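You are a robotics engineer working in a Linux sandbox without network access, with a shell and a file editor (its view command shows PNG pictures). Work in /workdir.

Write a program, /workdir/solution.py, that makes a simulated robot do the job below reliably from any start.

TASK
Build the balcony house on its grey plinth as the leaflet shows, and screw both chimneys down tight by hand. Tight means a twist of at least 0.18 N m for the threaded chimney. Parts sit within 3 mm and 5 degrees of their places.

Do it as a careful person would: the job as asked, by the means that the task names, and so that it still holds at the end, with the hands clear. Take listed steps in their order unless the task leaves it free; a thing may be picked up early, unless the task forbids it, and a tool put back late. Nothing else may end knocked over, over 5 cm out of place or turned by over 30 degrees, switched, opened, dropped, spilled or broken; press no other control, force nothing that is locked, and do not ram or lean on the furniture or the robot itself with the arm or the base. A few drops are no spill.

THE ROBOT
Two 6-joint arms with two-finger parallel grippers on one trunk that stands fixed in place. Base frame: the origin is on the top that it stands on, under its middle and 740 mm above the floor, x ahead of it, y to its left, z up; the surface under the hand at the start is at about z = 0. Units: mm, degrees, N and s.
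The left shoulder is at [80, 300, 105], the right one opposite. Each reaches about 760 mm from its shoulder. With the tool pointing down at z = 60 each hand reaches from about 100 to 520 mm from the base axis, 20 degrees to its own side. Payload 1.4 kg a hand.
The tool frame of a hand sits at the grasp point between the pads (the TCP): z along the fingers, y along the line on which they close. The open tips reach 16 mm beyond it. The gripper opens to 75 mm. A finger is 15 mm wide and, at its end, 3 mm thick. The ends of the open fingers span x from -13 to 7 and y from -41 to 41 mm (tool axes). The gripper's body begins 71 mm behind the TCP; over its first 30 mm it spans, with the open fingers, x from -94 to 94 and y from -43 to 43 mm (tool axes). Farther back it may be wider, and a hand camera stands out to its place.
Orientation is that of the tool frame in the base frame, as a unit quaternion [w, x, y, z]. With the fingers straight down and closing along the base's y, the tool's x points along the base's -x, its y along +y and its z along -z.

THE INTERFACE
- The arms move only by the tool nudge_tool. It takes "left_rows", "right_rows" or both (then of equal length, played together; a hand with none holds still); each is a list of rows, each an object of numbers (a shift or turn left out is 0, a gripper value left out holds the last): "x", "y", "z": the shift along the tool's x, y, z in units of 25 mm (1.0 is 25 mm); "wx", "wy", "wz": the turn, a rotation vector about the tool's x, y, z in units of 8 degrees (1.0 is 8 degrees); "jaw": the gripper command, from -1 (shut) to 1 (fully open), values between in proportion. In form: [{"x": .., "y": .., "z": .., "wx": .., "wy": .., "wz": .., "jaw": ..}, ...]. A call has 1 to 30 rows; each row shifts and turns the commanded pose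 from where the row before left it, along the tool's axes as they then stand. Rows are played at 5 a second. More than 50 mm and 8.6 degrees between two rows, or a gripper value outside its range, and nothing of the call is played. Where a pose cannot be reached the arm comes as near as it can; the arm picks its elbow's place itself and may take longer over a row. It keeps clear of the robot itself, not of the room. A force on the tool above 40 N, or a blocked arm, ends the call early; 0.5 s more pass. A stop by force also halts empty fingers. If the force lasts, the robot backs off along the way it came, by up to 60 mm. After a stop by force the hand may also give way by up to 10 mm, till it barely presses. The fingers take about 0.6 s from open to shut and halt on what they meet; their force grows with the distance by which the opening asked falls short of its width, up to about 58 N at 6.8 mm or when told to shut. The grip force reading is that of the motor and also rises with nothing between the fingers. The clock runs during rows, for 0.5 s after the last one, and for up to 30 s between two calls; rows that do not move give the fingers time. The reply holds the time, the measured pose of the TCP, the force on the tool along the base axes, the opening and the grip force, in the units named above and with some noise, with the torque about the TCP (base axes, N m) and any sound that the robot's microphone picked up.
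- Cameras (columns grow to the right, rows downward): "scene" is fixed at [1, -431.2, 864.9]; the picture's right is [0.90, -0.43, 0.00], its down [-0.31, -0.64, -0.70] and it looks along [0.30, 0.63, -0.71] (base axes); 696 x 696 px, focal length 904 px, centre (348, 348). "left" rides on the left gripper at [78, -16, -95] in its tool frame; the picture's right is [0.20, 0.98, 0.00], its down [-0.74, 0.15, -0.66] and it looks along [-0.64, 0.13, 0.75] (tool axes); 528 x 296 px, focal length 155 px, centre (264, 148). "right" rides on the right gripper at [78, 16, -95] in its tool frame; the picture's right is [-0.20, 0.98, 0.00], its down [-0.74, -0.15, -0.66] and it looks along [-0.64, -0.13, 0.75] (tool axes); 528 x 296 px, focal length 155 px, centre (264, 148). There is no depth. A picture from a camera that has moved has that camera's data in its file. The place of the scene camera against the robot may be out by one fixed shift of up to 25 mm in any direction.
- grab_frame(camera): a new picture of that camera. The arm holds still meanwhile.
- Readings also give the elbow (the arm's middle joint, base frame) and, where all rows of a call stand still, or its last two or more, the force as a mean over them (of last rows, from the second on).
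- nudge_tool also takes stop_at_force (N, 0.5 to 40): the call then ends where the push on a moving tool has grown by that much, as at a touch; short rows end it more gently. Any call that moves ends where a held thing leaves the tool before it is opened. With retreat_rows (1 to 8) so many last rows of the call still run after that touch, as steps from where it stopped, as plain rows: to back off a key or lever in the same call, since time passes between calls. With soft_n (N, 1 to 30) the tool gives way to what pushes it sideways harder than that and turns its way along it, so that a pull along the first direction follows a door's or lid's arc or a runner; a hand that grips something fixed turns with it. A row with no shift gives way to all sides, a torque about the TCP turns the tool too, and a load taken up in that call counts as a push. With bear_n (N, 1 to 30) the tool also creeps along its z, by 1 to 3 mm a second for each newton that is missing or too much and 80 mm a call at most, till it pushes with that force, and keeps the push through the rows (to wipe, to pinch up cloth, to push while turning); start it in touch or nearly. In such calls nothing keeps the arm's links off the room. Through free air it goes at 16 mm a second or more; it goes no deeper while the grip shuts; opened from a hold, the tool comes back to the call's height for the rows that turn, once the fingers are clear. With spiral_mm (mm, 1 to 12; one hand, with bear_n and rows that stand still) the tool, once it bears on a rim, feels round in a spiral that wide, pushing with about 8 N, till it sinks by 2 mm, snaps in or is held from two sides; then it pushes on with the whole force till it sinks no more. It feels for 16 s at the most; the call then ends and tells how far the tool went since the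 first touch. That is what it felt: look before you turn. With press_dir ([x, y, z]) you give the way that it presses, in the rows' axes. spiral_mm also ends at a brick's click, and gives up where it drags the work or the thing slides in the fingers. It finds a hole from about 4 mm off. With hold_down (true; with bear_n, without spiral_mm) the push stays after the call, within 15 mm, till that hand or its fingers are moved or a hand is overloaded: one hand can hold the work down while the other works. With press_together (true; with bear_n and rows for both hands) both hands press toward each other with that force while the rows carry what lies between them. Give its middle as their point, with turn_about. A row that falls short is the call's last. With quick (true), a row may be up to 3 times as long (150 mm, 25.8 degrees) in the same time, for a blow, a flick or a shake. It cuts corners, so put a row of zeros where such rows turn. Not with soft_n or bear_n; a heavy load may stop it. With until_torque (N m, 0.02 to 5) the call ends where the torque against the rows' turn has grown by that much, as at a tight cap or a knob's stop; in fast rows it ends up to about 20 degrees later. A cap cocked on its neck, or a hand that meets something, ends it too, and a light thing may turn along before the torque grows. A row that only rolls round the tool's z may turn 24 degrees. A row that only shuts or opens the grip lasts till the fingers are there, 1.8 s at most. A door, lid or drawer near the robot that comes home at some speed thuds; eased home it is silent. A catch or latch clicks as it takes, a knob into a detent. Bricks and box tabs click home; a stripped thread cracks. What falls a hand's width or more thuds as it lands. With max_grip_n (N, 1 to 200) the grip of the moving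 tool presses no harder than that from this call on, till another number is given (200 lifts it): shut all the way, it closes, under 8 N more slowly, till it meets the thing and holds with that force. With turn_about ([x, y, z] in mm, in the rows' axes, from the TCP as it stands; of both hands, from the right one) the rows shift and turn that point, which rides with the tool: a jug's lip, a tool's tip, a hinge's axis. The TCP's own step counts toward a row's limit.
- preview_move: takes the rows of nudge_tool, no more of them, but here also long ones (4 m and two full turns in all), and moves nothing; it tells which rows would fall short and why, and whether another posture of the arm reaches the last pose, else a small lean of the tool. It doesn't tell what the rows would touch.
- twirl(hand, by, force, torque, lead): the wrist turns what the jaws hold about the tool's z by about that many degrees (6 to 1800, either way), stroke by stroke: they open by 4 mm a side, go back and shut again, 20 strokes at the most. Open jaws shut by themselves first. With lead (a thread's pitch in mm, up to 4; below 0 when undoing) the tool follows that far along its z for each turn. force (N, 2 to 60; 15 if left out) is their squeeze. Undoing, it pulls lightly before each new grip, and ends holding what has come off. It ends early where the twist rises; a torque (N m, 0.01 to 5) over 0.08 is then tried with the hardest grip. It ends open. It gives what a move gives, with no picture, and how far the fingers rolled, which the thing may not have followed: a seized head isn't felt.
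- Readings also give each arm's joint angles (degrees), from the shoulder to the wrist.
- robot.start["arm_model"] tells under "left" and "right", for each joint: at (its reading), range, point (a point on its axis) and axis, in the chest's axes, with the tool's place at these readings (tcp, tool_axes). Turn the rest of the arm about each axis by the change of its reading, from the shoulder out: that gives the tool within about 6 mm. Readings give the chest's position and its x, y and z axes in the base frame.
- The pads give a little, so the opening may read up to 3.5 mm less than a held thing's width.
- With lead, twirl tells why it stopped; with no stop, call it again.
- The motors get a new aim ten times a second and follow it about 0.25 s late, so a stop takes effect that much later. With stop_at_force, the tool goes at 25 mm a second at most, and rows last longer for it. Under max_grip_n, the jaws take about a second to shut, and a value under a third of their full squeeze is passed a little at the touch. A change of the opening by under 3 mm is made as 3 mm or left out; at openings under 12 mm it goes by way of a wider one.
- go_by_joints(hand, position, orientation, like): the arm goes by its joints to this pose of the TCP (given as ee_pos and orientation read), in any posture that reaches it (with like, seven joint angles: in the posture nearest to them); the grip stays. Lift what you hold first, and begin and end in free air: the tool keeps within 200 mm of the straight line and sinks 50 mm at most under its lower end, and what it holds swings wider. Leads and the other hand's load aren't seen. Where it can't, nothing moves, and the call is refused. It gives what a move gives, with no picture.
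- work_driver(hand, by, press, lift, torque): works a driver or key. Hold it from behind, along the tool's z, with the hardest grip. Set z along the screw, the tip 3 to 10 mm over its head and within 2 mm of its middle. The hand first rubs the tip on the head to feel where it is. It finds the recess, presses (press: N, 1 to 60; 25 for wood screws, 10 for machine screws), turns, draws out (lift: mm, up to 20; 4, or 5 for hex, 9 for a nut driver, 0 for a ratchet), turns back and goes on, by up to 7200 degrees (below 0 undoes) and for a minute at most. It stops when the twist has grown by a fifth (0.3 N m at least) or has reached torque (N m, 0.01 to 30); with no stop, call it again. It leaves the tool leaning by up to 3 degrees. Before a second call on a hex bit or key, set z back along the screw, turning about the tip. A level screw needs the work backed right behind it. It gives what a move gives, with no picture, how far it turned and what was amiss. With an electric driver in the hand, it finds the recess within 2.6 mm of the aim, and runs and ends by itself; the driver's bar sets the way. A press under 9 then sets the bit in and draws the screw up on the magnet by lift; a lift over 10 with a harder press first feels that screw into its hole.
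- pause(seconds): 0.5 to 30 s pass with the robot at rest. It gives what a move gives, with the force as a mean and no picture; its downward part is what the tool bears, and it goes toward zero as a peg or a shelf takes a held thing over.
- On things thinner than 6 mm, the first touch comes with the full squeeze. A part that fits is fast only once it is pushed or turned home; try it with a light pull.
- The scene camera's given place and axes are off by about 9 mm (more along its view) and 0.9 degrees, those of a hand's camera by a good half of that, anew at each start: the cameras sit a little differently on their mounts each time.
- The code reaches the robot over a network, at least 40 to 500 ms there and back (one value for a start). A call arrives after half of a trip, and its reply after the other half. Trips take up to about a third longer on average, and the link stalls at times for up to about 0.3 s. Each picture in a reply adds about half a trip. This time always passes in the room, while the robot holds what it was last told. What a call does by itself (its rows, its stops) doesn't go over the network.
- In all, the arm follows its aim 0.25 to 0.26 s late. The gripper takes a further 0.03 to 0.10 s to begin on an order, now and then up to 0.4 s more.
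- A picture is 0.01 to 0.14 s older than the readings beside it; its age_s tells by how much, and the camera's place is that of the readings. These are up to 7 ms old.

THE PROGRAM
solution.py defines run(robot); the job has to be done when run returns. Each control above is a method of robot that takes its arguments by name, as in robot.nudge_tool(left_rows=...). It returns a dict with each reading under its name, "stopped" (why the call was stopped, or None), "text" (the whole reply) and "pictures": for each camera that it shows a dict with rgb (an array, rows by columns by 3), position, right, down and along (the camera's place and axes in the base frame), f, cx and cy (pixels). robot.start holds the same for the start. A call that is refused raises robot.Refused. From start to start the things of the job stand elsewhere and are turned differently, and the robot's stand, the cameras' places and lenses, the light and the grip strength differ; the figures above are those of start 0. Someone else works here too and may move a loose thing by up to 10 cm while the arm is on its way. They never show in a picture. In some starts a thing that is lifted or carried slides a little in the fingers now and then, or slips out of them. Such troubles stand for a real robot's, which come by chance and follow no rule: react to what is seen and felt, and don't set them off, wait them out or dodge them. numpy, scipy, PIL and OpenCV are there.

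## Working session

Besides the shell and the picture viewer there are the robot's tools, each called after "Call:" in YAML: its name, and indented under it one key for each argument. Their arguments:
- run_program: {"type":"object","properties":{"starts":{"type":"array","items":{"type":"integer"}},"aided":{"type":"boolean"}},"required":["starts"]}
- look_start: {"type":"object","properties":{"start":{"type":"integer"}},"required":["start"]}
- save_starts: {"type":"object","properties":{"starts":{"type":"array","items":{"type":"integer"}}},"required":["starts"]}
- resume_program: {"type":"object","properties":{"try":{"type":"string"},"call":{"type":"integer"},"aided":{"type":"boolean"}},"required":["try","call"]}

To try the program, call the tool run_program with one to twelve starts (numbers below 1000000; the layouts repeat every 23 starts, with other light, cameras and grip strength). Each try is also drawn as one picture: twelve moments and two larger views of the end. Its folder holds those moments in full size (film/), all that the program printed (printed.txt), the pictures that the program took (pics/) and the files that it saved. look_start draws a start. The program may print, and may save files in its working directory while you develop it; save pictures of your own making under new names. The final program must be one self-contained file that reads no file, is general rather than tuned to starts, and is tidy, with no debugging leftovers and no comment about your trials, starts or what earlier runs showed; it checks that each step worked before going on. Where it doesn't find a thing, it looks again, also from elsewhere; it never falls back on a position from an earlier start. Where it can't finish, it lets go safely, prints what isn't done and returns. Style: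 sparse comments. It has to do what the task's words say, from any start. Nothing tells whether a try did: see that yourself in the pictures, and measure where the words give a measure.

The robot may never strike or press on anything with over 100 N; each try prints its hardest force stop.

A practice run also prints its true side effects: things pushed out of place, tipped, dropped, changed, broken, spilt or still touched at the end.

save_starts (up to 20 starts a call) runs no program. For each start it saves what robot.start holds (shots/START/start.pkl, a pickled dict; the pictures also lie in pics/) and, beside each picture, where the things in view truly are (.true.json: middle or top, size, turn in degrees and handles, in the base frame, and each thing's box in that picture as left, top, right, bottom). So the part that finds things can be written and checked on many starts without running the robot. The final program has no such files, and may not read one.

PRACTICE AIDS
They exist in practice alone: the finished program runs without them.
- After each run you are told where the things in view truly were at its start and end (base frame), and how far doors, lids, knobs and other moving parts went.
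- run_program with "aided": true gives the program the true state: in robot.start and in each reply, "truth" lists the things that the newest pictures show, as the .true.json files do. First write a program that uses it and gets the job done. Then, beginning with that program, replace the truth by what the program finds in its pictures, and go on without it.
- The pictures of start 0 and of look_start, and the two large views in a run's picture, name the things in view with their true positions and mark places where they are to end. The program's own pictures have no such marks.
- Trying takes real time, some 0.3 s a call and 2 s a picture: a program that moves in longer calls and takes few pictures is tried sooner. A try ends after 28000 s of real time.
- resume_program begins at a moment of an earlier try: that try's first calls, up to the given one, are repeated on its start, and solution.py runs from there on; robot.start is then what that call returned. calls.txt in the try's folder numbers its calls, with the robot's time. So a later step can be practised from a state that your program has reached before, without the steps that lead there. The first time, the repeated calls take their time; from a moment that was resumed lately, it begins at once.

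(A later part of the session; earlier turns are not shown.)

```bash
cd /workdir && cat src/arm.py src/plan.py
```

```text
from find import *

# ---------------------------------------------------------------- the arms

# True less read: joint zeros, sag per N m, the camera's mount, the foot's place, joint 1's play.
ERROR_MEAN = np.r_[np.zeros(6), 0, 0.04, 0.05, 0.3, 0.85, 0, np.zeros(6), 0, 0, 0, 0, -1, 0, 0.15]
ERROR_SPREAD = np.r_[1, 1, 1, 2.5, 2.5, 2.5, 0.01, 0.03, 0.07, 0.12, 0.3, 0.01,
                     4, 4, 4, 0.6, 0.6, 0.6, 10, 4, 4, 0.4, 0.5, 0.1, 0.04]
FRICTION_BAND = np.array([0.24, 0.48, 0.58, 0.42, 0.38, 0.42])
FULLY_OPEN = 75.0


class Setback(Exception):
    """A step did not work out; the job goes on from what is seen next."""


class Arm:
    """One arm. Its poses are true ones, converted to and from readings by an error model."""

    def __init__(self, robot, hand):
        self.robot, self.hand, self.foot = robot, hand, foot(hand)
        self.error, self.node = ERROR_MEAN.copy(), Node(np.eye(4))
        self.expected, self.certainty = ERROR_MEAN.copy(), np.diag(ERROR_SPREAD ** -2)
        self.swing, self.q, self.held = 0.0, None, None
        self.note(robot.start)
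        self.aim, self.sag, self.doubt = self.q, np.zeros(6), np.ones(6)
        self.given_mount = inv(fk(hand, self.q)) @ camera_pose(robot.start["pictures"][hand])

    def model(self, q, swing=0.0, error=None):
        e = self.error if error is None else error
        q = q + e[:6] + e[6:12] * gravity_moments(self.hand, q)
        q[..., 0] -= e[24] * swing
        return self.stand(e) @ np.array(frames(self.hand, q))

    def stand(self, error):
        return shift(self.foot) @ untwist(error[18:24]) @ shift(-self.foot)

    def mount(self, error=None):
        return self.given_mount @ untwist((self.error if error is None else error)[12:18])

    def joints(self, T):
        q = ik(self.hand, inv(self.stand(self.error)) @ T) - self.error[:6]
        q[..., 0] += self.error[24] * self.swing
        return q - self.error[6:12] * gravity_moments(self.hand, q)

    @property
    def tool(self):
        return self.node.T

    def bodies(self):
        links = self.model(self.q)
        return [Node(links[k], shape=shape) for k, shape in LIMB_SHAPES.items()] + [
            Node(self.tool, shape=hand_shape(round(self.width), 2.5))]

    def note_pose(self, reading):
        q = ik(self.hand, reading)
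        if self.q is not None:
            self.swing = float(np.clip(self.swing + (q[0] - self.q[0]) / 0.15, -1, 1))
        self.q = q
        self.node.T = self.model(q, self.swing)[-1]

    def note(self, reply):
        self.width = float(reply[self.hand + "_gripper_width"])
        self.squeeze = float(reply[self.hand + "_grip_force"])
        self.torque = np.array(reply[self.hand + "_wrist_torque"])
        reading = shift(reply[self.hand + "_ee_pos"])
        reading[:3, :3] = Rotation.from_quat(np.roll(reply[self.hand + "_orientation"], -1)).as_matrix()
        self.note_pose(reading)
        self.reply, self.force = reply, np.array(reply[self.hand + "_force"])  # DEV

    def send(self, rows, **options):
        """Plays rows; tells whether they were cut short."""
        for k in range(0, len(rows), 30):
            reply = self.robot.nudge_tool(**{self.hand + "_rows": rows[k:k + 30]}, **options)
            self.note(reply)
            record(self, len(rows))  # DEV
            if reply["stopped"] or "out of reach" in reply["text"]:
                self.aim = self.q
                return True
        return False

    def play(self, path, opening=None, touching=False, slack=2.0, **options):
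        """Runs through joint readings, aiming beyond them by what friction and weight hold back."""
        path = np.r_[[self.q], np.clip(path, LOW + 1, HIGH - 1.2)]
        lead = (self.aim - self.q - self.sag).clip(-slack * FRICTION_BAND, slack * FRICTION_BAND)
        aims, run = [fk(self.hand, self.aim)], np.zeros(6)
        for before, q in zip(path, path[1:]):
            way, run = np.sign(q - before), (run + q - before).clip(-0.8, 0.8)
            share = abs(q - before) / np.where(way * lead < FRICTION_BAND, 0.25, 1.5)
            lead = lead + (way * FRICTION_BAND - lead) * np.minimum(share, 1)
            self.aim = q + self.sag + lead
            aim = fk(self.hand, self.aim)
            distance, angle = apart(aims[-1], aim)
            aims += list(straight(aims[-1], aim, 45)[1:]) if distance > 48 or angle > 8.4 else [aim]
        steps = twist(inv(np.array(aims[:-1])) @ np.array(aims[1:])) / (25, 25, 25, 8, 8, 8)
        rows = [dict(zip(("x", "y", "z", "wx", "wy", "wz"), step)) for step in steps.tolist()]
        if opening is not None:
            rows[0]["jaw"] = self.jaw_value(opening)
        self.wanted = path[-1]  # DEV
        stopped = self.send(rows, **options)
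        lag = path[-1] - self.q
        if not stopped and not touching and abs(lag).max() < 2:
            gain = (abs(run) > 0.7) * self.doubt / (self.doubt + 1)
            self.sag, self.doubt = (self.sag + gain * lag).clip(-1.5, 1.5), self.doubt * (1 - gain) + 0.03
        return stopped

    @staticmethod
    def jaw_value(opening):
        return float(np.clip(2 * opening / FULLY_OPEN - 1, -1, 1))

    def jaws(self, opening):
        self.send([{"jaw": self.jaw_value(opening)}])

    def load(self, part):
        self.held, self.sag, self.doubt = part, np.zeros(6), np.array([0.1, 1, 1, 1, 0.5, 0.2]) * (1 if part else 0.3)

    def ease(self):
        self.play([self.q], slack=0)

    def line(self, T, step=20.0, **options):
        return self.play(self.joints(straight(self.tool, T, step)[1:]), **options)

    def settle(self, T, within=0.7, step=20.0):
        """Goes straight to a pose and works off what friction and load leave over."""
        goal = T
        for _ in range(6):
            stopped = self.line(goal, step)
            miss = (T - self.tool)[:3, 3]
            miss[2] -= miss[2].clip(-1.5, 1.5)
            askew = apart(self.tool, T)[1] > 0.6 + within / 2
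            if stopped or norm(miss) > 12 or norm(miss * (1, 1, 0.7)) < within and not askew:
                break
            goal = T if askew else shift(miss) @ self.tool
        if stopped or norm(miss) > 5:
            raise Setback(f"the {self.hand} hand was held up")
from arm import *

# ---------------------------------------------------------------- clearance, grasps and routes

AMPLE = 12.0
CLUTTER_HEIGHT = 62.0
TABLE_RISE = 80.0
FINGER_PLAY = 12.0
LEG_COST = 12.0
PAD = 9.5
TURNING_LEAN = 42
TILTS = (0, -10, 10, -16, 16, -24, 24)
# So far from an arm's foot and so skew to it, the house can be reached from its end and its front.
SITE_DISTANCE, SITE_SKEW = 380.0, 54.0
# Where the pads may meet on a part: point, closing axis, width, cost.
PINCHES = {
    "plinth": [((68 * k, -32, 42), 1, 8.4, 0) for k in BOTH],
    "ground storey": [((x * k, 1.65, z), 1, 43.3, cost) for k in BOTH
                      for x, z, cost in ((42, 54, 0), (54, 52, 0.5), (54, 40, 0.5))],
    "upper storey": [((0, 0, 54), 1, 46.6, 0)] + [((60 * k, 1.65, z), 1, 43.3, 1) for k in BOTH for z in (40, 55)],
    "door": [((0, 0, 56), 0, 36, 0), ((0, 0, 54), 1, 8, 2)],
    "shutter": [((0, 0, 56), 0, 28, 0), ((0, 0, 54), 1, 8, 2)],
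    "floor": [((x, -37.5, z), 1, 20, abs(x) / 25 + (z - 14.6) / 2) for x in (-36, 0, 36) for z in (14.6, 17.2)],
    "baluster": [((0, 0, 22), 1, 12.6, 0)],
    "handrail": [((x, 0, z), 1, 16, abs(x) / 25 + z - 8) for x in (-36, 0, 36) for z in (8, 10.4)],
    "roof": [((x, 0, z), 1, 22, abs(x) / 15 + (z - 29.4) / 2) for x in (-22, 0, 22) for z in (29.4, 32)],
    "chimney": [((0, 0, 20), 1, 24.2, 0)],
}
TOPPLED_PINCHES = {
    "ground storey": [((x, y, 35), 2, 70, 2) for x in (-45, 45) for y in (-6, 8)]
    + [((54 * k, 1.65, 16), 1, 43.3, 1) for k in BOTH],
    "upper storey": [((0, y, 36), 2, 72, 2) for y in (-6, 8)] + [((60 * k, 1.65, 16), 1, 43.3, 1) for k in BOTH],
    "door": [((0, y, z), 0, 36, abs(y) / 2) for y in (-6.5, -4, 4, 6.5) for z in (25, 40)],
    "shutter": [((0, y, z), 0, 28, abs(y) / 2) for y in (-6.5, -4, 4, 6.5) for z in (25, 40)],
    "floor": [((70 * k, -37.5, 8.9), 2, 17.8, 2) for k in BOTH],
    "baluster": [((x, 0, 19), 1, 12.6, abs(x) / 2) for x in (-4.2, -2, 2, 4.2)],
    "handrail": [((x, y, 5.4), 2, 10.8, 1 + abs(x) / 25) for x in (-36, 0, 36) for y in (-2.5, 2.5)],
    "roof": [((75 * k, 0, 18), 2, 36, 2) for k in BOTH],
    "chimney": [((0, 0, 14), 1, 20.2, 1)],
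}
# The leaflet's order. A part has its seat on a host, meets its guide at entry above the seat,
# and is let go at release above it.
Step = collections.namedtuple("Step", "name host seat entry release")
STEPS = [Step("ground storey", "plinth", (0, 27.7, 19.7), 192.3, 0),
         Step("door", "ground storey", (0, -15.25, 4.7), 65.3, 22),
         Step("floor", "plinth", (0, 5.5, 89.7), 122.3, 0),
         Step("upper storey", "plinth", (0, 27.7, 96.5), 115.5, 0),
         *[Step("shutter", "upper storey", (30 * k, -15.25, 4.7), 67.3, 24) for k in BOTH],
         *[Step("baluster", "floor", (x, -37.5, 7.8), 10, 0) for x in PEG_X],
         Step("handrail", "floor", (0, -37.5, 39.8), 7.4, 0),
         Step("roof", "plinth", (0, 28, 168.5), 43.5, 0),
         *[Step("chimney", "plinth", (45 * k, 28, 204.5), 7.5, 0) for k in BOTH]]
Leg = collections.namedtuple("Leg", "part arm take opening grasp width place twin final")
Drag = collections.namedtuple("Drag", "arm grasp width path")
HULL_CUTS = {"plinth": range(6), "floor": (0, 1, 2), "roof": (0, 1, 2), "baluster": (0, 5, 6)}


def hulls(name, T):
    """A thing as rounded boxes: frame, half sizes, radius."""
    if name == "leaflet":
        return [(T @ shift((0, -29, 132)) @ rx(-27) @ shift((0, 20, 0)), np.array([210, 20, 150]), 4)]
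    shape, cuts = SHAPES[name], HULL_CUTS.get(name, (0, None))
    bounds = [(shape.low[a:b].min(0), shape.high[a:b].max(0)) for a, b in zip(cuts, cuts[1:])]
    return [(T @ shift((low + high) / 2), (high - low) / 2, 0) for low, high in bounds]


def capsule(T, a, b, radius):
    a, b = apply(T, [a, b])
    frame = shift((a + b) / 2)
    frame[:3, :3] = np.linalg.svd([b - a])[2].T
    return frame, np.array([norm(b - a) / 2, 0, 0]), radius


@functools.cache
def skin(name):
    points = []
    for T, half, _ in hulls(name, np.eye(4)):
        grid = lattice(*(np.linspace(-h, h, int(h / 8) + 2) for h in half)).reshape(-1, 3)
        points.append(apply(T, grid[np.isclose(abs(grid), half).any(1)]))
    return np.concatenate(points)


def gaps(points, radii, obstacles, enough=AMPLE):
    """For each row of spheres, the least clearance from the obstacles."""
    flat = np.ascontiguousarray(points.reshape(-1, 3).T, np.float32)
    r = np.broadcast_to(np.float32(radii), points.shape[:-1]).ravel()
    least = np.full(len(r), enough, float)
    for T, half, radius in obstacles:
        reach = np.float32(abs(T[:3, :3]) @ half + radius + enough)
        near = np.nonzero(abs(flat[1] - np.float32(T[1, 3])) - r < reach[1])[0]
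        for axis in (0, 2):
            near = near[abs(flat[axis, near] - T[axis, 3]) - r[near] < reach[axis]]
        if len(near):
            out = abs((flat[:, near].T - T[:3, 3]) @ T[:3, :3]) - half
            gap = norm(out.clip(0)) + out.max(1).clip(None, 0) - radius - r[near]
            least[near] = np.minimum(least[near], gap)
    return least.reshape(points.shape[:-1]).min(-1)


def beads(a, b, radius, spacing=None):
    count = int(norm(np.subtract(a, b)) / (spacing or 1.3 * radius)) + 2
    return np.c_[np.linspace(a, b, count), np.full(count, radius)]


@functools.cache
def hand_spheres(hand):
    """Centres, radii with a margin, and the way in which each moves with the jaws."""
    finger = []
    for z in (14.5, 9, 2, -7, -18, -32, -48, -59):
        x, inner, outer = (np.interp(-z, -FINGER[:, 0], FINGER[:, k]) for k in (1, 2, 3))
        r, y = (outer - inner) / 2, (outer + inner) / 2
        finger.append(beads((x - 1 + r, y, z), (7 - r, y, z), r + 0.5 + (14.5 - z) / 25, 5 + 2 * r))
    finger = np.concatenate(finger)
    y = -20 * SIDE[hand]
    body = np.concatenate([beads((-86, k, -78), (-8, k, -78), 21) for k in (-26, 0, 26)] + [
        beads((80, y, -106), (88, y, -122), 25), beads((15, y / 2, -123), (60, y, -123), 19)])
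    spheres = np.r_[finger, finger * (1, -1, 1, 1), body]
    return spheres[:, :3], spheres[:, 3], np.repeat([0.5, -0.5, 0], [len(finger), len(finger), len(body)])


def hand_points(hand, opening):
    centres, radii, side = hand_spheres(hand)
    return centres + np.multiply.outer(opening, side)[..., None] * (0, 1, 0), radii


LIMB_SPHERES = [(k, beads(a, b, r + 7)) for k, a, b, r in LIMBS[2:]]


def opening_for(width):
    return np.minimum(width + FINGER_PLAY, FULLY_OPEN)


@functools.cache
def grasps(name, toppled=False):
    """Tool poses in a part's frame, with their widths and costs."""
    found = []
    for point, axis, width, cost in PINCHES[name] + (TOPPLED_PINCHES[name] if toppled else []):
        across = (rz(90), np.eye(4), rx(90))[axis]
        for flip, lean in itertools.product((0, 180), range(-180, 180, 15) if toppled else range(-42, 71, 7)):
            T = shift(point) @ across @ rz(flip) @ ry(180 - lean) @ shift(-PAD * UP)
            points, radii = hand_points("left", opening_for(width))
            if not (flip and name in SYMMETRY and not toppled) and gaps(
                    apply(T, points)[None], radii, hulls(name, np.eye(4)))[0] > 0:
                awkward = abs(lean - TURNING_LEAN) / 5 if name == "chimney" else abs(lean) / 30
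                found.append((T, width, cost + (0 if toppled else awkward)))
    return tuple(np.array(column) for column in zip(*found))


def ways_to_grasp(part, tilts):
    """Each grasp on each twin, also tilted out of true to gain reach."""
    ways = list(itertools.product(twins(part.name), tilts))
    tools = grasps(part.name, part.toppled)[0] @ shift(PAD * UP)
    return (np.stack([twin @ tools @ rx(tilt) @ shift(-(PAD + abs(tilt) / 7) * UP) for twin, tilt in ways], 1),
            np.abs([tilt for _, tilt in ways]))


def sweep_gaps(paths, part):
    """The room between a part and the plinth on each of its paths."""
    rim = skin("plinth")[(skin("plinth")[:, 2] < 1) & (abs(skin("plinth")[:, :2]) > (84, 59)).any(1)]
    return gaps(apply_all(paths, rim + 5 * UP).reshape(len(paths), -1, 3), 0, hulls(part.name, part.world), 30)


class Room:
    """The things on the table and the two arms, and ways to move among them."""

    def __init__(self, robot):
        self.robot, self.arms = robot, [Arm(robot, hand) for hand in SIDE]
        self.parts, self.reserved, self.strip = [], [], None
        self.unknown_height = 228.0

    def other(self, arm):
        return self.arms[arm is self.arms[0]]

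    def named(self, name):
        return [part for part in self.parts if part.name == name]

    def loose(self):
        return [p for p in self.parts if p.parent is None and p.name not in FIXTURES + ("plinth",)]

    def things(self, without=()):
        return [hull for p in self.parts if p not in without for hull in hulls(p.name, p.world)] + [
            capsule(np.eye(4), *piece) for piece in MAST]

    def obstacles(self, arm, without=()):
        other = self.other(arm)
        links = other.model(other.q)
        return self.things([*without, arm.held]) + [capsule(links[k], *rest) for k, *rest in LIMBS] + [
            (links[-1] @ shift((0, 0, -60)), np.array([100, 55, 76]), 5)]

    def clearance(self, arm, q, opening, obstacles, ground=0.0, load=None):
        links = arm.model(q)
        points, radii = hand_points(arm.hand, opening)
        if load is not None:
            points, radii = np.r_[points, load], np.r_[radii, np.full(len(load), 4.0)]
        points = apply_all(links[-1], points)
        shoulder = [capsule(np.eye(4), *piece[1:]) for piece in LIMBS[1:3]]
        own = np.minimum(gaps(apply_all(inv(links[1]), points), radii, shoulder),
                         gaps(points, radii, [capsule(shift(arm.foot), (0, 0, 0), (0, 0, 70), 52)]))
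        points = np.concatenate([points] + [apply_all(links[k], s[:, :3]) for k, s in LIMB_SPHERES[::-1]], 1)
        radii = np.concatenate([radii] + [s[:, 3] for _, s in LIMB_SPHERES[::-1]])
        height = (points[..., 2] - radii)[:, :-len(LIMB_SPHERES[0][1])].min(1) - ground
        height = height if ground else np.where(height > 0, AMPLE, height)
        off_axis = ((links[4] - links[0])[..., 3] * links[0][..., 0]).sum(1) - 70
        return np.min([own, height, off_axis, gaps(points, radii, obstacles)], 0)

    def strain(self, arm, tools, opening, obstacles, rise=0.0):
        """The cost of coming down on tool poses from a height; infinite where it can't be done."""
        opening = np.broadcast_to(opening, tools.shape[:-2]).ravel()
        flat, cost = tools.reshape(-1, 4, 4), np.zeros(opening.shape)
        for height in {0.0, rise}:
            q = arm.joints(raised(flat, height))
            spare = np.minimum(q - LOW - (0, 0, 28, 0, 8, 0), HIGH - q - (0, 0, 0, 0, 8, 0)).min(1)
            cost = np.maximum(cost, np.where(spare > 0, 6 / (spare.clip(0) + 2) + q[:, 1].clip(25) / 20 - 1.25, np.inf))
        least = np.full(len(flat), AMPLE)
        for height in np.linspace(0, rise, math.ceil(rise / 28) + 1):
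            alive = np.nonzero((cost < np.inf) & (least > 0))[0]
            for k in range(0, len(alive), 1000):
                i = alive[k:k + 1000]
                q = arm.joints(raised(flat[i], height))
                least[i] = np.minimum(least[i], self.clearance(arm, q, opening[i], obstacles))
        return np.where(least > 0, cost + 8 / (least.clip(0) + 2), np.inf).reshape(tools.shape[:-2])

    def route(self, arm, goal, opening=None):
        """A free way through joint space, with less room asked for near its ends."""
        obstacles, opening = self.obstacles(arm), max(arm.width, opening or 0)
        load = apply(inv(arm.tool) @ arm.held.world, skin(arm.held.name)) if arm.held else None

        def room(q):
            return self.clearance(arm, q, opening, obstacles, self.unknown_height, load)

        def leg(a, b, mm, degrees):
            T = fk(arm.hand, np.linspace(a, b, 7))
            distance, angle = apart(T[:-1], T[1:])
            return np.linspace(a, b, int(6 * max(distance.max() / mm, angle.max() / degrees)) + 2)

        def free(a, b):
            q = leg(a, b, 14, 6)
            need = (at_ends - 1.5 + 0.6 * norm(q[:, None] - ends)).min(1).clip(None, AMPLE - 0.1)
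            return (room(q) >= need).all()

        ends = np.array([arm.q, goal])
        at_ends = room(ends)
        trees, link = ([[ends[0]]], [[ends[1]]]), list(ends) if free(*ends) else None
        for k in range(0 if link else 500):
            mine, theirs = trees[k % 2], trees[1 - k % 2]
            branch = mine[RANDOM.integers(len(mine))]
            step = (RANDOM.normal(size=6) * (0.6, 0.6, 0.7, 0.9, 0.6, 1) - (0, 0.5, 0.4, 0, 0, 0)) * min(9 + k / 2, 30)
            via = (branch[-1] + step + (theirs[0][0] - branch[-1]) * RANDOM.uniform(0, 1, 6) ** 2)
            via = via.clip(np.maximum(LOW, (-120, -45, 30, -80, 10, -180)), HIGH - (2, 2, 2, 4, 10, 4))
            if room(via[None])[0] < AMPLE - 0.1 or not free(branch[-1], via):
                continue
            mine.append(branch + [via])
            near = sorted(theirs, key=lambda b: norm(b[-1] - via) + 15 * len(b))[:3]
            joined = next((mine[-1] + b[::-1] for b in near if free(via, b[-1])), None)
            if joined:
                link = joined[::-1] if k % 2 else joined
                break
        if link is None:
            raise Setback(f"no free way for the {arm.hand} arm")
        for k in range(len(link) - 2, 0, -1):
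            if free(link[k - 1], link[k + 1]):
                del link[k]
        return np.concatenate([leg(a, b, 34, 8) for a, b in zip(link, link[1:])] + [ends[1:]])[1:]

    def travel(self, arm, goal, opening=None):
        if arm.play(self.route(arm, goal, opening), opening) or abs(arm.q - goal).max() > 6:
            raise Setback(f"the {arm.hand} arm was held up on its way")

    def rest_joints(self, arm, outward=70.0):
        return arm.joints(shift(arm.foot) @ rz(outward * SIDE[arm.hand]) @ shift((290, 0, 285)) @ ry(145))

    def park(self, arm):
        if abs(arm.q - self.rest_joints(arm)).max() > 5:
            self.travel(arm, self.rest_joints(arm))

    def use(self, arm):
        self.park(self.other(arm))
        return arm

    def free_places(self, part, count):
        """Random poses on the kit's strip of the table with room all round."""
        ways = [np.eye(4)] * 2 + (rests(part.name, True) if part.toppled else [])
        ways = np.array(ways)[RANDOM.integers(len(ways), size=1500)]
        xy = RANDOM.uniform(*self.strip, (len(ways), 2))
        poses = shift(np.c_[xy, np.zeros(len(xy))]) @ rz(RANDOM.uniform(0, 360, len(xy))) @ ways
        points = apply_all(poses, skin(part.name))
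        feet = [(shift(arm.foot), np.array([42, 100, 20]), 0) for arm in self.arms]
        gap = gaps(points, 0, self.things([part]) + self.reserved + feet, 30)
        gap *= ((points[..., :2] > self.strip[0]) & (points[..., :2] < self.strip[1])).all((1, 2))
        best = np.argsort(-gap - RANDOM.uniform(0, 15, len(gap)))
        best = best[gap[best] > 12][:count]
        return poses[best], (30 - gap[best]) / 6

    def reach_costs(self, part, poses, rise, obstacles, tilts=(0,)):
        """Costs by pose, arm, grasp and way of taking that grasp."""
        _, widths, costs = grasps(part.name, part.toppled)
        tools, tilt = ways_to_grasp(part, tilts)
        opening = opening_for(widths[:, None] + tilt / 2)
        return np.stack([self.strain(arm, poses[:, None, None] @ tools, opening, obstacles, rise)
                         for arm in self.arms], 1) + costs[:, None] / 2 + tilt / 4

    def blocker(self, part, pose, rise, tilts):
        """A loose part that keeps the hands from a pose."""
        near = sorted((p for p in self.loose() if p is not part), key=lambda p: norm(p.middle - pose[:3, 3]))
        for k, other in enumerate(near):
            if self.reach_costs(part, pose[None], rise, self.things([part] + near[:k + 1]), tilts).min() < np.inf:
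                return other
        raise Setback(f"neither hand can get at the {part.name} or its place")

    def next_leg(self, part, goal=None, rise=0.0, depth=0):
        """The next carry that brings a part nearer to its goal, or with none out of the way."""
        tools, widths, _ = grasps(part.name, part.toppled)
        obstacles, poses = self.things([part]), part.world[None]
        for tilts in ((0,), TILTS):
            start = self.reach_costs(part, poses, TABLE_RISE, obstacles, tilts)[0]
            if start.min() < np.inf:
                break
        costs = [start]
        if goal is not None:
            poses = np.r_[poses, [goal]]
            costs += list(self.reach_costs(part, goal[None], rise, obstacles))
            costs[1][self.arms.index(self.other(self.builder()))] += 5
        for cost, pose, up, ways in zip(costs, poses, (TABLE_RISE, rise), (TILTS, (0,))):
            if cost.min() == np.inf and depth < 3:
                return self.next_leg(self.blocker(part, pose, up, ways), depth=depth + 1)
        crowding = np.zeros(len(poses))
        for batch in range(14):
            best = np.array([cost.min(2).ravel() for cost in costs])
            legs = np.array([(best + row).min(1) for row in best]) + LEG_COST + crowding
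            legs[:, 0] = np.inf
            to_go = np.full(len(poses), np.inf)
            to_go[1:None if goal is None else 2] = 0
            for _ in range(4):
                to_go = np.minimum(to_go, (legs + to_go).min(1))
            if to_go[0] < LEG_COST * (2.1 + 0.45 * batch):
                stop = (legs[0] + to_go).argmin()
                a, g = divmod((best[0] + best[stop]).argmin(), len(tools))
                takes, tilt = ways_to_grasp(part, tilts)
                k, twin = start[a, g].argmin(), twins(part.name)[costs[stop][a, g].argmin()]
                self.dbg = batch, to_go[0], tilt[k]  # DEV
                return Leg(part, self.arms[a], takes[g, k], opening_for(widths[g] + tilt[k] / 2),
                           tools[g], widths[g], poses[stop], twin, goal is not None and stop == 1)
            more, crowded = self.free_places(part, np.clip(2500 // len(tools) // len(twins(part.name)), 6, 60))
            poses, crowding = np.r_[poses, more], np.r_[crowding, crowded]
            costs += list(self.reach_costs(part, more, TABLE_RISE, obstacles))
        raise Setback(f"found no way to bring the {part.name} to its place")

    def builder(self):
        return min(self.arms, key=lambda arm: norm(arm.foot - self.named("plinth")[0].middle))

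    def handy(self, plinth, slack):
        out = plinth.world[:3, 3] - self.builder().foot
        skew = abs(wrap(heading(plinth.world[:, 1]) - heading(out)))
        return abs(skew - SITE_SKEW) < slack and abs(norm(out) - SITE_DISTANCE) < 35 + 2 * slack

    def shuts_in(self, site, without):
        """Whether a house on that site would keep the hands from a part."""
        house = hulls("plinth", site) + [(site @ shift((0, 15, 140)), np.array([85, 57, 50]), 0)]
        near = [p for p in self.loose() if p not in without and norm(p.middle - site[:3, 3]) < 220]
        return any(self.reach_costs(p, p.world[None], TABLE_RISE, self.things([p, *without]) + house, TILTS).min() > 12
                   for p in sorted(near, key=lambda p: norm(p.middle - site[:3, 3])))

    def plan_drag(self, plinth):
        """A way to slide the plinth to a handy pose that disturbs few parts."""
        arm, here, n = self.builder(), plinth.world, 1500
        bearing = heading(here[:3, 3] - arm.foot) + RANDOM.normal(0, 10, n)
        distance, skew = SITE_DISTANCE + RANDOM.uniform(-40, 35, n), SITE_SKEW * RANDOM.choice(BOTH, n)
        slide = arm.foot + rz(bearing)[:, :3, 0] * distance[:, None] - here[:3, 3]
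        swivel, share = wrap(bearing + skew - heading(here[:, 1])), np.linspace(0, 1, 13)
        bulge = RANDOM.normal(size=(n, 1, 3)) * (15, 15, 0) * np.sin(np.pi * share)[:, None]
        paths = shift(slide[:, None] * share[:, None] + bulge) @ here @ rz(
            swivel[:, None] * share ** RANDOM.uniform(1, 2, (n, 1)))
        cost = abs(swivel) / 40 + (norm(slide) + norm(bulge).max(1) + distance) / 80
        movable = [p for p in self.loose() if not p.racked]
        for part in self.parts:
            if part is not plinth and part.parent is None:
                gap, at_first = sweep_gaps(paths[:, 1:], part), sweep_gaps(paths[:1, :1], part)[0]
                cost += (3 if part in movable else 100) * (gap < min(9, at_first - 1)) - gap / 30
        tools, widths, grasp_costs = grasps("plinth")
        for _ in range(60):
            path = paths[cost.argmin()]
            cost += 50 * (apart(path[-1], paths[:, -1]) < np.array([[12], [20]])).all(0)
            gone = [p for p in movable if sweep_gaps(path[None, 1:], p)[0] < 9]
            obstacles, opening = self.things([plinth, *gone]), opening_for(widths)
            total = (grasp_costs + self.strain(arm, path[:, None] @ tools, opening, obstacles).max(0) + sum(
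                self.strain(arm, T @ tools, opening, obstacles + hulls("plinth", T), TABLE_RISE) for T in path[[0, -1]]))
            if total.min() < np.inf and not self.shuts_in(path[-1], [plinth, *gone]):
                return Drag(arm, tools[total.argmin()], widths[total.argmin()], path)
        raise Setback("found no way to turn the plinth")
```

```bash
cd /workdir && cat src/watch.py
```

```text
from plan import *

# ---------------------------------------------------------------- looking and calibrating

HAND_VIEW_SPREAD = (0.3, 0.3, 0.3, 0.07, 0.07, 0.07)
SCENE_VIEW_SPREAD = (1.0, 1.0, 1.0, 0.03, 0.03, 0.03)
Shot = collections.namedtuple("Shot", "view arm q swing")


def fit_mount(arm, views):
    """Finds a hand camera's place from the open fingers in the mean of its pictures."""
    picture = dict(arm.robot.start["pictures"][arm.hand], rgb=np.mean([v.rgb for v in views], 0))
    fingers = Node(shift(500 * UP), shape=hand_shape(FULLY_OPEN, 0))
    camera = Node(fingers.T @ arm.given_mount, spread=ERROR_SPREAD[12:18])
    palm = Node(fingers.T, shape=Shape([box(ROBOT, -120, 12, -80, 80, -135, -57)]))
    view = View(picture, camera, [palm])
    Matcher(view).search([fingers], camera, camera.spread)
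    outlines = align([view], [fingers], [camera], reaches=(3.0, 2.0, 1.5, 1.2))
    log("mount", arm.hand, twist(inv(camera.prior) @ camera.T), agreement(outlines))  # DEV
    if agreement(outlines)[0] > 0.5:
        arm.error[12:18] = arm.expected[12:18] = twist(inv(camera.prior) @ camera.T)
        arm.certainty[12:18, 12:18] = normal_equations(outlines, [camera], 1.5)[0]


class Watch(Room):
    """Keeps the room's model true by looking."""

    def __init__(self, robot):
        super().__init__(robot)
        self.scene_node = Node(camera_pose(robot.start["pictures"]["scene"]), spread=(14, 14, 14, 0.6, 0.6, 0.6))
        self.greys, self.hints = {}, []

    def scene(self):
        picture = self.robot.grab_frame(camera="scene")["pictures"]["scene"]
        node = Node(self.scene_node.T, spread=SCENE_VIEW_SPREAD)
        bodies = [MAST_BODY] + [body for arm in self.arms for body in arm.bodies()]
        return View(picture, node, bodies, self.greys.get("scene"))

    def look(self, arm):
        for _ in range(3):
            before = arm.tool
            picture = self.robot.grab_frame(camera=arm.hand)["pictures"][arm.hand]
            arm.note_pose(camera_pose(picture) @ inv(arm.given_mount))
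            if apart(before, arm.tool)[0] < 0.6:
                break
            log("still moving", apart(before, arm.tool), level=2)  # DEV
        node = Node(arm.tool @ arm.mount(), spread=HAND_VIEW_SPREAD)
        own = arm.bodies()
        bodies = [MAST_BODY, *self.other(arm).bodies(), *own[:3], Node(inv(arm.mount()), node, shape=own[-1].shape)]
        return View(picture, node, bodies, self.greys.get(arm.hand))

    def lookouts(self, arm, point, farthest):
        """Free postures from which a hand's camera sees a point, the nearest views first."""
        q = RANDOM.uniform((-100, -30, 35, -10, 25, -112), (85, 50, 135, 84, 155, 112), (5000, 6))
        tools = arm.model(q)[-1]
        x, y, z = apply_all(inv(tools @ arm.mount()), point[None])[:, 0].T
        hand = apply_all(tools, hand_shape(FULLY_OPEN, 0).corners[::3])
        good = (abs(x) < 0.8 * z) & (abs(y + 0.35 * z) < 0.4 * z) & (abs(hand[..., :2] - (270, 0)) < (230, 760)).all((1, 2))
        q, distance = q[good], norm(np.c_[x, y, z])[good]
        free = self.clearance(arm, q, FULLY_OPEN, self.obstacles(arm), self.unknown_height) > AMPLE - 0.1
        order = np.argsort(distance[free])
        return q[free][order[:max(6, (distance[free] < farthest).sum())]]

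    def tour(self, arm, points, farthest):
        """Looks at each point from a posture unlike the others."""
        chosen, shots = [arm.q], []
        for point in points:
            q = self.lookouts(self.use(arm), point, farthest)
            if len(q):
                chosen.append(q[norm((q[:, None] - chosen) * (1, 1, 1, 1, 1, 0.5)).min(1).argmax()])
        del chosen[0]
        while chosen:
            self.travel(arm, chosen.pop(abs(np.array(chosen) - arm.q).max(1).argmin()), FULLY_OPEN)
            shots.append(Shot(self.look(arm), arm, arm.q, arm.swing))
        return shots

    def calibrate(self, shots, scenes, reaches=(2.0, 1.2)):
        """Fits the arms' errors, the cameras and the parts to all the pictures together."""
        def predicted(shot, error):
            return shot.arm.model(shot.q, shot.swing, error)[-1] @ shot.arm.mount(error)

        def solve(H, g):
            n, m = len(g), len(ERROR_MEAN)
            H, g = np.pad(H, (0, 2 * m)), np.pad(g, (0, 2 * m))
            own = {arm: slice(n + k * m, n + k * m + m) for k, arm in enumerate(self.arms)}
            for arm, e in own.items():
                H[e, e], g[e] = arm.certainty, arm.certainty @ (arm.error - arm.expected)
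            for k, (shot, J) in enumerate(zip(shots, slopes)):
                node, v, e = shot.view.node, slice(6 * k, 6 * k + 6), own[shot.arm]
                H[e, v] = -J / node.spread ** 2
                H[v, e] = H[e, v].T
                H[e, e] -= H[e, v] @ J.T
                g[e] += H[e, v] @ twist(inv(node.prior) @ node.T)
            step = np.linalg.solve(H, g)
            for arm, e in own.items():
                arm.error = arm.error - step[e]
            for shot in shots:
                shot.view.node.prior = predicted(shot, shot.arm.error)
            return step[:n]

        slopes, nudges = [], 0.01 * np.eye(len(ERROR_MEAN))
        for shot in shots:
            prior = shot.view.node.prior = predicted(shot, shot.arm.error)
            slopes.append(100 * twist(inv(prior) @ np.array([predicted(shot, shot.arm.error + d) for d in nudges])))
        parts = [part for part in self.parts if part.name != "leaflet"]
        for part in parts:
            part.ground(30, 20)
        outlines = align([shot.view for shot in shots] + scenes, parts,
                         [shot.view.node for shot in shots] + [self.scene_node] + parts, self.parts, reaches, solve)
        for arm in self.arms:
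            arm.node.T = arm.model(arm.q, arm.swing)[-1]
        return outlines

    def place_shot(self, shot, spread):
        """Finds where a picture was taken from; tells whether the known parts fit it."""
        node = shot.view.node
        parts = [part for part in self.parts if part.name != "leaflet"]
        node.put(shot.arm.model(shot.q, shot.swing)[-1] @ shot.arm.mount(), 3 * np.array(spread))
        Matcher(shot.view).search(parts, node, spread, self.parts, count=int(300 * spread[0]))
        share, amount = agreement(align([shot.view], parts, [node], self.parts))
        log("shot", shot.arm.hand, spread[0], twist(inv(node.prior) @ node.T), round(share, 2), round(amount), level=2)  # DEV
        node.spread = np.array(HAND_VIEW_SPREAD)
        return share > 0.52 and amount > 50

    def place_shots(self, shots, scenes):
        placed = []
        for shot in shots * 2:
            if all(shot is not other for other in placed):
                before = sum(other.arm is shot.arm for other in placed)
                mm, degrees = (13, 2.7) if before < 2 else (6, 1.5) if before < 5 else (3, 0.6)
                if self.place_shot(shot, (mm,) * 3 + (degrees,) * 3):
                    placed.append(shot)
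                    if before in (1, 4):
                        self.calibrate(placed, scenes, (1.5,))
        self.calibrate(placed, scenes)
        return placed

    def first_sight(self, views):
        """Finds what the scene camera shows, and from that how it hangs over the table."""
        grey = self.greys["scene"] = commonest_grey(np.concatenate([view.table_colours() for view in views]))
        for view in views:
            view.node, view.grey = self.scene_node, grey
        for name in STOCK:
            before = len(self.parts)
            hunt([name], views, self.parts, slack=6 if before < 2 else 3 if before < 4 else 2)
            if before < len(self.parts) < 9:
                self.calibrate([], views)
        log("first sight", len(self.parts), self.missing())  # DEV
        if len(self.parts) < 3:
            raise Setback("the kit is not in sight")

    def first_tour(self, arm):
        middles = np.array([part.middle for part in self.parts if part.name != "leaflet"])
        near = np.resize(middles[np.argsort(norm(middles - arm.foot))], (8, 3))
        shots = self.tour(arm, (near + near.mean(0)) / 2, 430)
        views = [shot.view for shot in shots]
        fit_mount(arm, views)
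        grey = self.greys[arm.hand] = commonest_grey(np.concatenate([view.table_colours() for view in views]))
        for view in views:
            view.grey, view.robot_bodies[-1].T = grey, inv(arm.mount())
        return shots

    def missing(self):
        return [name for name in STOCK if lacking(name, self.parts) > (name == "leaflet")]

    def hunt_missing(self, views):
        for toppled in (False, True):
            hunt(self.missing(), views, self.parts, toppled)

    def forget(self, part):
        self.parts.remove(part)
        self.hints.append(part.middle * (1, 1, 0))

    def take_stock(self, views):
        """Forgets the loose parts whose places these pictures show empty; tells whether there were any."""
        gone = []
        for part in self.loose():
            near = [view for view in best_views(views, part.middle, 2, 12)
                    if norm(part.middle - view.eye) < min(0.09 * part.shape.radius, 2.8) * view.f]
            copy, others = Part(part.name, part.T), [p for p in self.parts if p is not part]
            copy.loosen(3, 3)
            merit = rate(copy, align(near, [copy], [copy], others, (3.0, 1.5)), near, others)
            log("stock", part.name, part.middle, merit, copy.dbg, [v.f for v in near]) if merit is not None and merit < 0.35 else 0  # DEV
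            if merit is not None and merit < 0.15:
                gone.append(part)
        for part in gone:
            self.forget(part)
        return bool(gone)

    def search(self):
        """Looks for missing parts where they were last, then all over the table."""
        middle = np.mean(self.hints or [part.middle for part in self.parts], 0)
        grid = sorted(lattice((170, 430), np.arange(-600, 601, 300), [0]).reshape(-1, 3), key=lambda p: norm(p - middle))
        for point in self.hints * 2 + grid:
            if not set(self.missing()) - set(FIXTURES):
                break
            arm = min(self.arms, key=lambda a: norm(a.foot - point))
            views = [shot.view for shot in self.tour(arm, [point] * 3, 300)] + [self.scene()]
            if self.hints:
                self.take_stock(views)
            self.hunt_missing(views)
            log("searched", point, self.missing())  # DEV
            keep_views(self, views)  # DEV
        self.hints = []

    def survey(self):
        """Gets the arms clear, finds the kit, and learns the errors of arms and cameras."""
        self.parts, scenes = [], [self.scene()]
        for arm in (arm for arm in self.arms if arm.tool[2, 3] < self.unknown_height):
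            arm.line(raised(arm.tool, max(0, 165 - arm.tool[2, 3])), 30, opening=FULLY_OPEN)
            outward = SIDE[arm.hand] * heading(arm.tool[:3, 3] - arm.foot)
            arm.play(np.linspace(arm.q, self.rest_joints(arm, outward), 9)[1:])
        for arm in self.arms:
            self.park(arm)
        scenes.append(self.scene())
        self.first_sight(scenes)
        middle = np.mean([part.middle for part in self.parts], 0)
        order = sorted(self.arms, key=lambda arm: norm(arm.foot - middle))
        shots = self.place_shots([shot for arm in order for shot in self.first_tour(arm)], scenes)
        views = scenes[1:] + [shot.view for shot in shots]
        self.dev_shots = shots, scenes  # DEV
        review(self.parts, views)
        log("reviewed", len(shots), len(self.parts), self.missing())  # DEV
        self.hunt_missing(views)
        log("hunted", self.missing())  # DEV
        self.search()
        if not self.named("plinth") or not self.named("leaflet"):
            raise Setback("the plinth or the leaflet is not in sight")
        self.unknown_height = CLUTTER_HEIGHT
        for arm in order[::-1]:
            big = sorted((p.middle for p in self.parts if 60 < p.shape.radius < 200), key=lambda p: norm(p - arm.foot))
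            shots += [shot for shot in self.tour(arm, big[:6 if arm is order[0] else 3], 230)
                      if self.place_shot(shot, (2, 2, 2, 0.4, 0.4, 0.4))]
        outlines = self.calibrate(shots, scenes, (2.0, 1.4, 1.2))
        log("calibrated", len(shots), agreement(outlines), self.missing(), "rms", np.sqrt(np.mean([twist(inv(s.view.node.prior) @ s.view.node.T) ** 2 for s in shots], 0)))  # DEV
        for arm in self.arms: log(arm.hand, arm.error, level=2)  # DEV
        if agreement(outlines)[0] < 0.5:
            raise Setback("the pictures do not agree with one another")
        corners = np.concatenate([apply(p.world, p.shape.corners) for p in self.parts if p.name != "leaflet"])
        self.strip = np.array([(40, corners[:, 1].min()), (455, corners[:, 1].max())])
```

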